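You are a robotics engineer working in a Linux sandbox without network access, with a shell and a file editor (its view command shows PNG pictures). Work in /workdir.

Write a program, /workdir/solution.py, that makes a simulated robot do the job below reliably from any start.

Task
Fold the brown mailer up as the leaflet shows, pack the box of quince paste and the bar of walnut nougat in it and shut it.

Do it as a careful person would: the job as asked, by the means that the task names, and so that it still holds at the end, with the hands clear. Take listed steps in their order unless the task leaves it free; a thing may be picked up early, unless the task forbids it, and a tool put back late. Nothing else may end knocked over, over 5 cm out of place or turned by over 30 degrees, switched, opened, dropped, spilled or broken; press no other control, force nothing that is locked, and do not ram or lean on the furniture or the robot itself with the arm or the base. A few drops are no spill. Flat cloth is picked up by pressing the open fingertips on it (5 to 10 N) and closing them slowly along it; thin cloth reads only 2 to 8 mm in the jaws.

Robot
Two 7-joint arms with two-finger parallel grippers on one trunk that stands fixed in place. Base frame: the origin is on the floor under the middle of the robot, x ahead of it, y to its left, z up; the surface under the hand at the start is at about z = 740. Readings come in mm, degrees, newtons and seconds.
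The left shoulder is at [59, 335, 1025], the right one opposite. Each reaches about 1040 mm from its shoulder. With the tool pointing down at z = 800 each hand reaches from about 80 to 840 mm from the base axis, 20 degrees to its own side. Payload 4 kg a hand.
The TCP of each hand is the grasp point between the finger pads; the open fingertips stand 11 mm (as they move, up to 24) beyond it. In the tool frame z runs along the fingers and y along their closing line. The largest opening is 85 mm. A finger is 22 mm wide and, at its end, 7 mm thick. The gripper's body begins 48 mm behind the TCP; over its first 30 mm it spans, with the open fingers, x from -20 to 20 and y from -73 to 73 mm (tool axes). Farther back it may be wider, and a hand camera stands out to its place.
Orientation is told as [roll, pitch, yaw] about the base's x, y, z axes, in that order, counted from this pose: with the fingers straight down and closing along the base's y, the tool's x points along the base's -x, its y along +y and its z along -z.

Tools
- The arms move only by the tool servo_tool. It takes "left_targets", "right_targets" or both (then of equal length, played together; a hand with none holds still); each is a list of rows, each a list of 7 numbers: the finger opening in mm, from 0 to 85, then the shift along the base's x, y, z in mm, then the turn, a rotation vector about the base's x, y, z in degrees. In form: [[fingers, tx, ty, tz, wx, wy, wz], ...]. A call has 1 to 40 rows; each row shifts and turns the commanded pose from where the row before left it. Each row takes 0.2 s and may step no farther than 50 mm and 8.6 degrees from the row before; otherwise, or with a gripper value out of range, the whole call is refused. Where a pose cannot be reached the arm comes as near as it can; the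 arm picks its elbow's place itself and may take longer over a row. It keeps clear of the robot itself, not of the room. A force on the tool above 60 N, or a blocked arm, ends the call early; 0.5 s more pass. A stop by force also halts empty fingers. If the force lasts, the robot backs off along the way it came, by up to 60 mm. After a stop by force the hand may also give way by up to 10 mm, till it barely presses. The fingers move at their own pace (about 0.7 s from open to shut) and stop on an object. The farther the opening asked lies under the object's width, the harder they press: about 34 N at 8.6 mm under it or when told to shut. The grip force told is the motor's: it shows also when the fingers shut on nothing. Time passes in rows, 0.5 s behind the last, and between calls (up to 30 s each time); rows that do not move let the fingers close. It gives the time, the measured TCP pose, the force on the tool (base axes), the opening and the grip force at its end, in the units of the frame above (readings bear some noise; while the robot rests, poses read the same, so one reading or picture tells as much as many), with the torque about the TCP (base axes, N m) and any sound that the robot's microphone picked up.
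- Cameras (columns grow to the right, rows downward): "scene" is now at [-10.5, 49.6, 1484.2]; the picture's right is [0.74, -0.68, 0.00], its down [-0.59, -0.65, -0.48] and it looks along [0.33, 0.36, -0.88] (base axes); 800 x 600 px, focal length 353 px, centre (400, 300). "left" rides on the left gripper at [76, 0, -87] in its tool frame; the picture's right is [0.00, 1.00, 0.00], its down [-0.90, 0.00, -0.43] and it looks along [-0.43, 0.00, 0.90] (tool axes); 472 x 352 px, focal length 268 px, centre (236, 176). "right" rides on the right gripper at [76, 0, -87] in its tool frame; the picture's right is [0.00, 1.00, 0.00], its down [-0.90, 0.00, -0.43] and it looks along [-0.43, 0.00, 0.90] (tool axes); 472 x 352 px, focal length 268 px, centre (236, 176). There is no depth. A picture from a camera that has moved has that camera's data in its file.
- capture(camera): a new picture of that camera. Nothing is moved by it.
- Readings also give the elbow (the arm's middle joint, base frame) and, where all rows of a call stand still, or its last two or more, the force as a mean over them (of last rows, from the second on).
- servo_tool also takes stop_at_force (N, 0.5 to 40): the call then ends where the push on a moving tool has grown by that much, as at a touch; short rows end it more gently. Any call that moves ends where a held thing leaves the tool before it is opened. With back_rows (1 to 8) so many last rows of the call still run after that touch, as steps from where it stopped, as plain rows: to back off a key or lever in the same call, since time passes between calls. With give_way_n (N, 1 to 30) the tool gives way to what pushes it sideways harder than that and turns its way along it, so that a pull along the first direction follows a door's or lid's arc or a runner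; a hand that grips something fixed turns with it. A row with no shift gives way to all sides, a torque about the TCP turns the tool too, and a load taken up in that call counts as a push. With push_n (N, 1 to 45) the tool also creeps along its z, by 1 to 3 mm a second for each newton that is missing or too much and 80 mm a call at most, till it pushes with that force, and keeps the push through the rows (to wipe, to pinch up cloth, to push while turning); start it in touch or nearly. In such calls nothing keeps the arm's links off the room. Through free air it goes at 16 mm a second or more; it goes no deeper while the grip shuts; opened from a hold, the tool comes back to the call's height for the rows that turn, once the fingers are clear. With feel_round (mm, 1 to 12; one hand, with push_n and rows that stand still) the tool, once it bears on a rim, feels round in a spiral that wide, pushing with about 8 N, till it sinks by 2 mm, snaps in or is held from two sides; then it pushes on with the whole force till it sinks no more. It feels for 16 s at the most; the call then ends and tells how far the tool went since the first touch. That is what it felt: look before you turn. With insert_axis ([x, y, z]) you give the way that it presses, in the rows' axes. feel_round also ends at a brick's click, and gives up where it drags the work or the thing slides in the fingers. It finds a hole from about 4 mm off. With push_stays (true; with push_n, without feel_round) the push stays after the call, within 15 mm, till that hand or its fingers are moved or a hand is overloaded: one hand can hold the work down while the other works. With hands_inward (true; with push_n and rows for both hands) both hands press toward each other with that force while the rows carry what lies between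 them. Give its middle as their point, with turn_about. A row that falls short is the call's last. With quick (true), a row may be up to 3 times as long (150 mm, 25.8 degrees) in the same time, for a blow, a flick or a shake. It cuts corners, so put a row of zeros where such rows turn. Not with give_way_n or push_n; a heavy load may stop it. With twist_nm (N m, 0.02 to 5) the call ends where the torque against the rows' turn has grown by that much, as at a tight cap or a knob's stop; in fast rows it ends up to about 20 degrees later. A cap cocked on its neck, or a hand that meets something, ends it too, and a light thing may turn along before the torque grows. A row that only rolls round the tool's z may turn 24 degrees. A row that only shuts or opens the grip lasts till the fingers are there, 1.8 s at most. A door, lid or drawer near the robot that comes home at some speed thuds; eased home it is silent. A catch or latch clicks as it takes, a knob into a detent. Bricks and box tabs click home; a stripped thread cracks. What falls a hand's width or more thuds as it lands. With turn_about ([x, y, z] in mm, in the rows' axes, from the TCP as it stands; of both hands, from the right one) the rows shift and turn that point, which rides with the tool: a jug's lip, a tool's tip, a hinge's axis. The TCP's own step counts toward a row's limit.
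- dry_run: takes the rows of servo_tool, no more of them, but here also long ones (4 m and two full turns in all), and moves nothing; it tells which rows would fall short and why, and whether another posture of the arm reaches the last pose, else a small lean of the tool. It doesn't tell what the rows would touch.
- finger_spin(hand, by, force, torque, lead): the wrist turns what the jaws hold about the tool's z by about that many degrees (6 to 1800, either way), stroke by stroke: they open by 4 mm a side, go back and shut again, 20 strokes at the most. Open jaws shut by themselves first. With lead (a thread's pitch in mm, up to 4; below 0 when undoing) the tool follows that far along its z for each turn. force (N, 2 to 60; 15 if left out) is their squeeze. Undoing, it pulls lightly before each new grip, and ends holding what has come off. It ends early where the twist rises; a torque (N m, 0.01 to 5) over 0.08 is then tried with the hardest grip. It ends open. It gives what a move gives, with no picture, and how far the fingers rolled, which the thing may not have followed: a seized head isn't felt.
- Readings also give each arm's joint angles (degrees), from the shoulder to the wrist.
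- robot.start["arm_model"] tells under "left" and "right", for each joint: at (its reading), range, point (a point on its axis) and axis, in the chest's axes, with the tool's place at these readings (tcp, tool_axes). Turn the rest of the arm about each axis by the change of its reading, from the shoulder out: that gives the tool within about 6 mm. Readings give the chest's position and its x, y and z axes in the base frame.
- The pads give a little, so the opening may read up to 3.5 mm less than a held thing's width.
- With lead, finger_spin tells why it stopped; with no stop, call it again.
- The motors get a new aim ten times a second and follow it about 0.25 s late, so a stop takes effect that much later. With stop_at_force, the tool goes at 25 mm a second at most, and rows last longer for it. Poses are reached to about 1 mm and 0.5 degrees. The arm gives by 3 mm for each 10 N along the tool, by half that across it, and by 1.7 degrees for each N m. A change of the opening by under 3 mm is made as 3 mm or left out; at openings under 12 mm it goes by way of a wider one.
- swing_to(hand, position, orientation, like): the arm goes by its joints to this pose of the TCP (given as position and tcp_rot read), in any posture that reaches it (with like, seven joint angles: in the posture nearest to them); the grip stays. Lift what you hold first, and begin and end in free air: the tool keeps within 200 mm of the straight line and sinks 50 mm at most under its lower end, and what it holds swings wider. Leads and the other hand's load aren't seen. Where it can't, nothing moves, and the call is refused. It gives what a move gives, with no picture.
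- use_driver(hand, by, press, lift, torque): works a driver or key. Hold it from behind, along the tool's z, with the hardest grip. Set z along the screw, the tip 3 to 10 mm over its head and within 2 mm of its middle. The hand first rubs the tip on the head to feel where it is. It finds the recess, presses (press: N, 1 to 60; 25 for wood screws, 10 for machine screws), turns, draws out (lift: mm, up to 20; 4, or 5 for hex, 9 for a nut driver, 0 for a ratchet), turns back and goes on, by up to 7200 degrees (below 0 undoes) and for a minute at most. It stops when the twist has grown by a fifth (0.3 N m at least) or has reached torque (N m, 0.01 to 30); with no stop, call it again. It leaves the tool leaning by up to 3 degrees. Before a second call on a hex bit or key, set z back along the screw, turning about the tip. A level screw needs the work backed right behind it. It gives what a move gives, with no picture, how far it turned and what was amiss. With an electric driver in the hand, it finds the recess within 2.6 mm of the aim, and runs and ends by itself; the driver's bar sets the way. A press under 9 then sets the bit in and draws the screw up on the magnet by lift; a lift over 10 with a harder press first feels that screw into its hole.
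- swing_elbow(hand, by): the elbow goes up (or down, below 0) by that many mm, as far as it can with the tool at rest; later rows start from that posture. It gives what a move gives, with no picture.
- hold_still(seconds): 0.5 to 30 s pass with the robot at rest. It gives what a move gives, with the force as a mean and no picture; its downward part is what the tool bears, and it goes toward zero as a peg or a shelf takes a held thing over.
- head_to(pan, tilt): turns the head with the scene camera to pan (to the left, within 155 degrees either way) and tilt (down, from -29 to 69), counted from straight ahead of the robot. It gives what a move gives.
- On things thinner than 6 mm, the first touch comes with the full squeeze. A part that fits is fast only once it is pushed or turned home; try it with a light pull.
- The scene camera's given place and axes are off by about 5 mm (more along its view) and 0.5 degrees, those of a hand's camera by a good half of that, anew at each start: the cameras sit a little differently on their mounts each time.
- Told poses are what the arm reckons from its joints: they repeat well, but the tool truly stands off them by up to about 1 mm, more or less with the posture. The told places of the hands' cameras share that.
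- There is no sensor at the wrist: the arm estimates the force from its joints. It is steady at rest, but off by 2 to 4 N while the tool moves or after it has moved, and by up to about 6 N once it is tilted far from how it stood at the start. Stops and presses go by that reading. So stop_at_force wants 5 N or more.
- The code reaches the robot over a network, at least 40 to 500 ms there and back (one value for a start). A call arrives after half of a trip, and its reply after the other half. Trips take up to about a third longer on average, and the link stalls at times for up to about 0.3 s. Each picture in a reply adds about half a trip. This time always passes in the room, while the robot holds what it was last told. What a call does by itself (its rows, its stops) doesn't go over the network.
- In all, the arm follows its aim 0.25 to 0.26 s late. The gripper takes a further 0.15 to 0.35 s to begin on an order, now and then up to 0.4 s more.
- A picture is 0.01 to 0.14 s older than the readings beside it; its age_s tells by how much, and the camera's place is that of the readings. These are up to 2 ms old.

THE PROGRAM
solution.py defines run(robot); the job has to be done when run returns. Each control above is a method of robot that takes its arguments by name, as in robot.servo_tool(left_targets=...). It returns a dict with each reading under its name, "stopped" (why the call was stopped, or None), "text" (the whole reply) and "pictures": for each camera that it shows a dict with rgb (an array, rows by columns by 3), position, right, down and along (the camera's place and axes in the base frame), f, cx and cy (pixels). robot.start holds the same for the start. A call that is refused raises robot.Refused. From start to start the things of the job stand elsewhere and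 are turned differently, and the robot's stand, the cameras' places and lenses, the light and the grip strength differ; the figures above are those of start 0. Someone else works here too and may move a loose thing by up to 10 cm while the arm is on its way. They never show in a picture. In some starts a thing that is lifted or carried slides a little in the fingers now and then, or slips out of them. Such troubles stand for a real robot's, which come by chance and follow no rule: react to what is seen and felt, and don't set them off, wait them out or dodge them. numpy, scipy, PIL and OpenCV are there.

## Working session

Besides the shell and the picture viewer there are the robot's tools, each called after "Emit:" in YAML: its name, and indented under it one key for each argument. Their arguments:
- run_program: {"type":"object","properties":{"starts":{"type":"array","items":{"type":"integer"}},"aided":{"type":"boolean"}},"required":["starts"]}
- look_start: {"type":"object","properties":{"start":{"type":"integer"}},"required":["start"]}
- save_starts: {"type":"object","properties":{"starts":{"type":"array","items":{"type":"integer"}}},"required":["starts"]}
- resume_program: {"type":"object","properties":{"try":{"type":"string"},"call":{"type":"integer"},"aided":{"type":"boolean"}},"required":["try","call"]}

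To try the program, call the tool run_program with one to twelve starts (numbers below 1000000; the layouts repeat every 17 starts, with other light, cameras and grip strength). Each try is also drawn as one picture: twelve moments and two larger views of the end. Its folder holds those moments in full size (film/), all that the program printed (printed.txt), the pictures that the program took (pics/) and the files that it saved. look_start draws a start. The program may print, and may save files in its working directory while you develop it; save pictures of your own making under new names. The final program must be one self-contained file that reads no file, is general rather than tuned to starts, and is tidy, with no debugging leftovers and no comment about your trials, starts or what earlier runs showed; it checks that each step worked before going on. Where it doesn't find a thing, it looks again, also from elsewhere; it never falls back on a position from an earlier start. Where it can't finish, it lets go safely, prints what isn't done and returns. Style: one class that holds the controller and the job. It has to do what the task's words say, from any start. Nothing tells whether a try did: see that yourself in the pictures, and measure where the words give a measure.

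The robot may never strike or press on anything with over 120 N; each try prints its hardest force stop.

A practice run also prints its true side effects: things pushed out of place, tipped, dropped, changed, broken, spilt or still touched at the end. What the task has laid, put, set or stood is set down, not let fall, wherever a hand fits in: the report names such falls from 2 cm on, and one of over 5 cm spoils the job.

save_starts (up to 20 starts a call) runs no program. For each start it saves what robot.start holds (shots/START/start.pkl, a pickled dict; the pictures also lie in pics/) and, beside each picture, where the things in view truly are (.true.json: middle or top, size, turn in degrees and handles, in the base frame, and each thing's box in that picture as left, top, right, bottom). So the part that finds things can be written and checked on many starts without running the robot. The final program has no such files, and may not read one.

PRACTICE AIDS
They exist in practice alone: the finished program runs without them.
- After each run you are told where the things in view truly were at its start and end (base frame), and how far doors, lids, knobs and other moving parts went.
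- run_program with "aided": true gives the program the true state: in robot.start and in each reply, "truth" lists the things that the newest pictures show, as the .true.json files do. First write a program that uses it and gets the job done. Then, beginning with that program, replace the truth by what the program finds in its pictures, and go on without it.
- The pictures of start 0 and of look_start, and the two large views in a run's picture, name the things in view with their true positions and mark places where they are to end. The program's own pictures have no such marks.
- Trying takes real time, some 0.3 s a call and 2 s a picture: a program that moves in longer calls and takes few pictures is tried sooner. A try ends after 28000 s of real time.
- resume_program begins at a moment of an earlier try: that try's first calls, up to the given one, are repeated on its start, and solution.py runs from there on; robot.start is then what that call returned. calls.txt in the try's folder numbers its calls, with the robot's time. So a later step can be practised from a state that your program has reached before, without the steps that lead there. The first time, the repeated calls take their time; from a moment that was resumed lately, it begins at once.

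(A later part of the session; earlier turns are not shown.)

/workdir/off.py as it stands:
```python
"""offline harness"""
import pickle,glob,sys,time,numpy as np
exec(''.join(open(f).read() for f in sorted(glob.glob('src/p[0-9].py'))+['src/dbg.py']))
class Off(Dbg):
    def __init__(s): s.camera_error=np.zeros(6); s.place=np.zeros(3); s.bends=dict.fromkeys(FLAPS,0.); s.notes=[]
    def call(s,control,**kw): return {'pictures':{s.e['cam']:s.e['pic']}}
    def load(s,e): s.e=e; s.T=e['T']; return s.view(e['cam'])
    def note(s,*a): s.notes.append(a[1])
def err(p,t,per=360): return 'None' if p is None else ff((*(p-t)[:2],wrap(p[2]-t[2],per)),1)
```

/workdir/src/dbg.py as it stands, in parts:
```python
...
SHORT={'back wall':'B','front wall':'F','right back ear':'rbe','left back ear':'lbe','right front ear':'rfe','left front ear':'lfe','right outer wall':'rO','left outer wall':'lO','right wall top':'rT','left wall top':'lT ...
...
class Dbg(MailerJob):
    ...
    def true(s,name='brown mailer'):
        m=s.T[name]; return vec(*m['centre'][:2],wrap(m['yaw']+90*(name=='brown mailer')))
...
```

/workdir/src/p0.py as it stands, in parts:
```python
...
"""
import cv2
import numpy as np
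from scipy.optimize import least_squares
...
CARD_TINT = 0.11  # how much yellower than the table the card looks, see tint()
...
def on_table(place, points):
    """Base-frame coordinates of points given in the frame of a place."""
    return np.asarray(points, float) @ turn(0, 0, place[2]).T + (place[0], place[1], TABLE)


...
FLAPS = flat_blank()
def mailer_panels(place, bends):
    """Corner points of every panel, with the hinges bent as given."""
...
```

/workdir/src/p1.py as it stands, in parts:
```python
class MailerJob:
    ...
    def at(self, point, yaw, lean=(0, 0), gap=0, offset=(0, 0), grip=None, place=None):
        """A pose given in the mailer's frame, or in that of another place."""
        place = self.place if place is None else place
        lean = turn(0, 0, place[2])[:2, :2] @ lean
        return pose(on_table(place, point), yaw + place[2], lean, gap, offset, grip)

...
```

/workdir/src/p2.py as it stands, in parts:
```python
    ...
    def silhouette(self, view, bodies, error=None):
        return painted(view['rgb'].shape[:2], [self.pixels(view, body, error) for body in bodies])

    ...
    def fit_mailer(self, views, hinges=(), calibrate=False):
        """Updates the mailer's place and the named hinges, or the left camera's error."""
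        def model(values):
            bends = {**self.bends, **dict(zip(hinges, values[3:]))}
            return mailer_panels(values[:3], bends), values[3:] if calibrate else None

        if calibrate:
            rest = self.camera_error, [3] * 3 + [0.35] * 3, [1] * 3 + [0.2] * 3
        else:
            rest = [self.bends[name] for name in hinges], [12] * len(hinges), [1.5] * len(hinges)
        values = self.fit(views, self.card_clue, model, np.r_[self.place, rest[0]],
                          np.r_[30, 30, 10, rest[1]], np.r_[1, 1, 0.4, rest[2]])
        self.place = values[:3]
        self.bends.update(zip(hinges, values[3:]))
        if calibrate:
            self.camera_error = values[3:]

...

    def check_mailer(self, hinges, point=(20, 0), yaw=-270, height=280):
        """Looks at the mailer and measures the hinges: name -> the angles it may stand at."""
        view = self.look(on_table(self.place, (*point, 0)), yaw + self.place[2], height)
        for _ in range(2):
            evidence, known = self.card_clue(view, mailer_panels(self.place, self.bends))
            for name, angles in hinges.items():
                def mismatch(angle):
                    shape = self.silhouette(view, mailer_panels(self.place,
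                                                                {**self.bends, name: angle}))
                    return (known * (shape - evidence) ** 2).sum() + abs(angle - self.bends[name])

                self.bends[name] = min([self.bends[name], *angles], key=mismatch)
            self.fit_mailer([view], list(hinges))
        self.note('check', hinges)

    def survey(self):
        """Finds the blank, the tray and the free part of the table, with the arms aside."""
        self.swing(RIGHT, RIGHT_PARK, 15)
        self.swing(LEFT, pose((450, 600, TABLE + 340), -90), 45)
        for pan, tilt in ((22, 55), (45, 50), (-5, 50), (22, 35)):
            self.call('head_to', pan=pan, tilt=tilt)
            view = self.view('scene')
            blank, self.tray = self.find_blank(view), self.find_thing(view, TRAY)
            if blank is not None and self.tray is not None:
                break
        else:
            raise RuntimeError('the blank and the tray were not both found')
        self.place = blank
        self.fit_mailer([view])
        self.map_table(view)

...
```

View /workdir/pics/a.png

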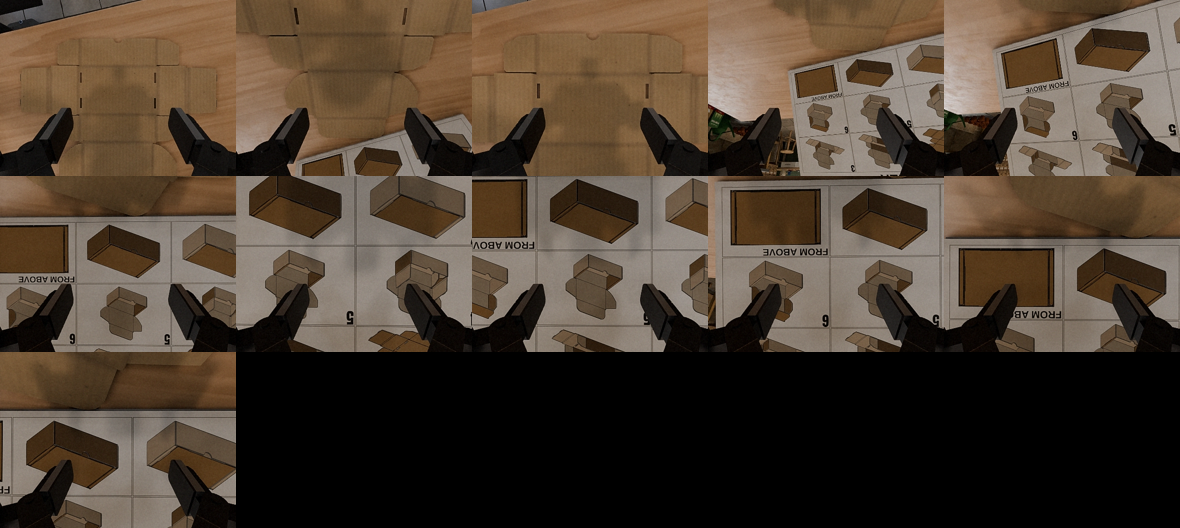

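```bash
cd /workdir; python - <<'P'
import re
s=open('src/p2.py').read()
a=s.index("    def check_mailer"); b=s.index("    def survey")
s=s[:a]+'''    def check_mailer(self, choices, loose=(), point=(20, 0), yaw=-270, height=280):
        """Looks at the mailer, and measures its place and the angles of some hinges.

        choices gives, for hinges that were worked on, angles that they may have been left at.
        The loose ones are known to within a few degrees.
        """
        view = self.look(on_table(self.place, (*point, 0)), yaw + self.place[2], height)
        tint, known = self.tint(view)
        evidence = np.clip(tint / CARD_TINT, -0.5, 1.5)

        def mismatch(angles):
            bodies = mailer_panels(self.place, {**self.bends, **dict(zip(choices, angles))})
            return (known * self.silhouette(view, bodies) * (0.5 - evidence)).sum()

        self.bends.update(zip(choices, min(product(*choices.values()), key=mismatch)))
        self.fit_mailer([view], [*choices, *loose])
        self.note('check', [*choices, *loose])

'''+s[b:]
s=s.replace("[12] * len(hinges), [1.5] * len(hinges)","[2] * len(hinges), [1.5] * len(hinges)")
open('src/p2.py','w').write(s)
s=open('src/p0.py').read()
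s=s.replace('import cv2\n','from itertools import product\n\nimport cv2\n',1)
open('src/p0.py','w').write(s)
P
cat > w6.py <<'P'
from off import *
L=pickle.load(open(glob.glob('runs/077*/log.pkl')[0],'rb'))
class O(Off):
    def look(s,*a): return s.view('left')
    def note(s,*a): pass
for e in L[-5:]:
  for d in ((0,0,0),(4,-3,1),(-5,4,-1)):
    c=O(); v=c.load(e); c.camera_error=e['err']; c.place=c.true()+d
    tb={k:e['T']['brown mailer '+k]['now'] for k in FLAPS}
    t=time.time()
    if e['n']<100:
        c.check_mailer({'front wall':range(0,100,8)},['left front ear','right front ear'])
    else:
        c.bends.update({'front wall':81,'left front ear':-22,'right front ear':-22})
        c.check_mailer({'back wall':range(0,100,8),'lid':range(-20,40,10)},['front wall','tuck flap'])
    print(e['n'],err(c.place,c.true()),' '.join(f'{SHORT[k]}{c.bends[k]:.0f}/{tb[k]:.0f}' for k in FLAPS if abs(tb[k])>2 or abs(c.bends[k])>2),f'{time.time()-t:.1f}s')
P
python w6.py
```

```text
55 (-0.6,0.5,-0.1)  0.3s
55 (-0.7,0.5,-0.1)  0.3s
55 (-1.0,0.3,0.0) F51/0 rfe-6/0 0.5s
74 (-0.9,0.1,-0.0) F82/81 lfe-19/-24 rfe-13/-24 0.4s
74 (-0.9,0.1,0.0) F82/81 lfe-19/-24 rfe-12/-24 0.5s
74 (-1.0,0.1,0.0) F82/81 lfe-19/-24 rfe-13/-24 0.5s
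105 (0.2,0.1,0.3) F81/81 B70/69 L-18/-16 lfe-22/-24 lbe0/-6 rfe-22/-24 rbe0/-6 0.5s
105 (0.2,0.2,0.3) F81/81 B70/69 L-18/-16 lfe-22/-24 lbe0/-6 rfe-22/-24 rbe0/-6 0.4s
105 (-0.3,0.4,0.3) F82/81 B68/69 L-14/-16 T-2/-0 lfe-22/-24 lbe0/-6 rfe-22/-24 rbe0/-6 0.4s
138 (-0.2,-0.6,0.6) F82/81 B69/70 L-7/-8 T-6/-8 lfe-22/-24 lbe0/-6 rfe-22/-24 rbe0/-6 0.4s
138 (0.5,-0.7,0.6) F82/81 B71/70 L-11/-8 T-4/-8 lfe-22/-24 lbe0/-6 rfe-22/-24 rbe0/-6 0.4s
138 (0.6,-0.8,0.6) F81/81 B72/70 L-13/-8 T-3/-8 lfe-22/-24 lbe0/-6 rfe-22/-24 rbe0/-6 0.4s
173 (-0.4,-0.5,0.0) F82/81 B79/76 L-17/-10 T-5/-10 lfe-22/-24 lbe0/-12 rfe-22/-24 rbe0/-12 0.4s
173 (-0.4,-0.4,0.0) F82/81 B79/76 L-16/-10 T-5/-10 lfe-22/-24 lbe0/-12 rfe-22/-24 rbe0/-12 0.4s
173 (-0.9,-0.2,0.1) F82/81 B77/76 L-12/-10 T-7/-10 lfe-22/-24 lbe0/-12 rfe-22/-24 rbe0/-12 0.5s
```

```bash
cd /workdir; cut -c1-150 runs/071*/printed.txt; echo; cut -c1-200 runs/069*/printed.txt; grep -l "tuck(c,R,top=100)" runs/*/solution.py; cut -c1-170 $(dirname $(grep -l "tuck(c,R,top=100)" runs/*/solution.py | head -1))/printed.txt
```

```text
[8] rim | r(-4.6,-89.9,67.4) F(-0.3,-2.7,16.6) g0.0/24.0 | m[0, 0, 1] y0 t0 L=-19 J[-18, 96, -70, 98, -33, 9, 135]sw79
[9] behind | l(94.0,124.1,131.5) F(1.5,8.2,4.7) g20.1/0.0 | m[8, -3, 1] y-5 t0 lW=13 L=-14
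[10] W30 | l(53.0,115.9,133.1) F(1.8,3.1,0.9) g25.5/0.1 | m[7, -2, 2] y-4 t0 lW=41 L=-5
[11] W60 | l(38.1,102.8,134.0) F(-0.4,3.3,1.3) g40.5/0.1 | m[5, -2, 2] y-3 t0 lW=64 L=-6
[12] W90 | l(27.0,84.2,136.0) F(0.5,3.6,0.9) g51.7/0.1 | m[5, -2, 3] y-3 t1 lW=88 L=-5
[13] 120 | l(31.3,66.4,135.1) F(0.9,3.4,3.0) g42.2/1.6 | m[5, -2, 2] y-3 t0 lW=112 L=-6
[14] 155 | l(47.4,53.1,134.1) F(0.5,6.0,2.8) g18.7/1.9 | m[5, -2, 4] y-3 t1 lW=151
[15] closed | l(57.5,51.8,134.4) F(-0.5,9.5,4.3) g6.8/16.0 | m[1, -1, 5] y-1 t2 lW=172 L=-6
[16] off | l(32.3,160.5,184.8) F(-1.7,1.1,2.3) g46.9/0.1 | m[1, -1, 1] y-1 t0 lW=94 L=-13
[18] rim | l(-5.4,91.8,65.3) F(-1.2,3.2,21.0) g0.0/23.4 | m[1, -1, 1] y-1 t0 lW=94 J[-67, 91, -64, 81, 3, 73, 114]sw69
[20] behind | r(94.3,-118.2,129.0) F(-0.6,-1.3,-1.4) g20.1/0.3 | m[1, -1, 2] y-1 t0 lW=94 L=-13
[21] W30 | r(54.5,-114.5,132.7) F(0.4,-4.1,-0.6) g25.5/0.0 | m[0, -1, 2] y-1 t0 lW=94 L=2 rW=12
[22] W60 | r(39.7,-100.8,134.2) F(0.8,-2.1,-1.2) g40.5/0.1 | m[0, -1, 2] y-2 t0 lW=94 L=18 rW=9
[23] W90 | r(28.4,-83.8,134.9) F(0.2,-3.2,-0.1) g51.3/0.0 | m[0, -2, 2] y-2 t0 lW=94 L=28 rW=6
[24] 120 | r(31.6,-67.4,137.6) F(-1.9,-9.9,5.7) g41.5/2.1 | m[3, 0, 1] y0 t0 lW=94 L=30
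[25] 155 | r(45.0,-52.4,137.4) F(-2.0,-9.3,7.4) g18.4/1.7 | m[13, 2, 1] y6 t0 lW=94 L=34 rW=6
[26] closed | r(53.7,-47.2,138.1) F(-2.8,-7.8,8.7) g0.0/27.4 | m[20, 3, 1] y11 t0 lW=94 L=36 rW=6
[27] off | r(32.5,-158.7,184.7) F(-2.2,-0.9,-1.9) g47.3/0.0 | m[14, -1, 2] y7 t0 lW=94 L=13
[28] end | l(-4.5,91.9,65.2) F(0.6,1.2,20.3) g0.0/23.8 | r(32.5,-158.7,184.7) F(-2.2,-0.9,-1.9) g47.3/0.0 | m[14, -1, 2] y7 t0 lW=94 L=13 J[-67, 91, -
calls 28

-269.99991273349303 -89.9000872665069
[1] beside | l(38.9,116.4,136.6) F(-1.0,2.3,1.4) g43.5/0.0 | r(39.2,-117.3,136.3) F(-0.3,-2.1,-1.2) g44.5/0.1 | m[0, 0, 1] y0 t0 lW=66 L=-11 rW=66 T=51
[2] 120 | l(39.4,66.5,136.5) F(-1.0,3.5,2.4) g37.1/0.6 | r(38.5,-67.0,136.4) F(1.6,-1.8,-1.7) g37.7/0.0 | m[-3, 0, 2] y0 t1 lW=124 L=-12 rW=121 T=51
[3] 155 | l(52.9,53.0,134.6) F(0.5,4.0,1.8) g17.7/0.4 | r(52.8,-53.5,133.8) F(0.1,-3.7,-0.4) g17.7/0.6 | m[-2, -5, 2] y0 t0 lW=150 L=-12 rW=158 T=51
[4] closed | l(63.2,52.1,132.1) F(0.0,7.2,0.2) g6.8/9.2 | r(62.3,-52.5,131.9) F(-0.9,-4.8,-1.2) g8.2/25.2 | m[-1, -5, 2] y0 t0 lW=172 L=-11 rW=172 T=51
[5] eased | l(36.2,89.1,136.7) F(-0.9,0.7,0.6) g47.3/0.0 | r(35.4,-89.8,136.7) F(0.3,-1.5,-1.7) g47.9/0.3 | m[7, -9, 1] y1 t0 lW=93 L=-13 rW=96 T=51
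[7] off | l(35.6,159.8,186.7) F(0.3,1.7,0.7) g47.3/0.1 | r(35.7,-160.6,186.3) F(-0.3,-1.3,-1.8) g47.9/0.1 | m[7, -9, 1] y1 t0 lW=93 L=-13 rW=94 T=51
[9] end | l(35.5,159.7,186.6) F(0.3,1.7,0.8) g47.3/0.1 | r(35.5,-160.2,186.1) F(-0.4,-1.2,-1.9) g47.9/0.1 | m[7, -9, 1] y1 t0 lW=93 L=-13 rW=94 T=51 J[-54, 73, -47, 56, -16, 96, 106]sw46[12, 53, 2, 89
calls 9
runs/065_start0/solution.py
[2] around | r(109.7,-14.4,200.2) F(-0.0,-2.1,-2.3) g70.0/0.1 | m[0, 0, 2] y-1 t0 B=90 L=-11 J[34, 39, -1, 79, -39, 49, 80]sw1
[3] grip | r(59.7,-14.8,200.3) F(0.7,-1.4,-0.7) g3.1/28.1 | m[0, 0, 2] y-1 t0 B=90
[4] T20 | r(56.4,-14.6,199.5) F(-3.8,2.4,0.1) g3.1/28.5 | m[0, 0, 1] y0 t0 B=90 L=-3 T=19
[5] T40 | r(57.0,-14.7,196.6) F(-3.3,1.1,0.0) g3.1/28.7 | m[1, 0, 2] y0 t0 B=90 L=-7 T=40
[6] T60 | r(56.5,-14.8,191.3) F(0.1,-1.2,1.2) g3.1/28.7 | m[1, 0, 2] y0 t0 B=90 L=-9 T=60
[7] T80 | r(56.5,-14.5,184.5) F(-2.3,-0.6,1.4) g2.7/29.0 | m[1, 0, 2] y0 t0 B=90 L=-11 T=80 J[42, 46, -22, 126, -25, -69, 96]sw17
[8] T100 | r(61.5,-14.6,175.8) F(-1.3,-0.7,-0.7) g2.7/28.2 | m[1, 0, 1] y0 t0 B=90 L=-15 T=100 J[49, 59, -15, 125, -21, -94, 98]sw15
[9] back | r(57.8,-14.9,194.2) F(-0.0,-1.0,1.8) g2.7/29.2 | m[1, -1, 2] y-1 t0 B=90 L=-9 T=52
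[10] off | r(19.4,-65.2,252.1) F(0.6,0.2,-0.6) g29.9/0.0 | m[1, -1, 2] y-1 t0 B=90 L=-10 T=51
[11] end | l(-32.5,89.5,26.8) F(-3.8,4.4,30.8) g9.5/34.0 | r(19.4,-65.2,252.1) F(0.6,0.2,-0.6) g29.9/0.0 | m[1, -1, 2] y-1 t0 B=90 L=-10 T=51 J[-6, 31, -27, 137, 84, 18, 
calls 11
```

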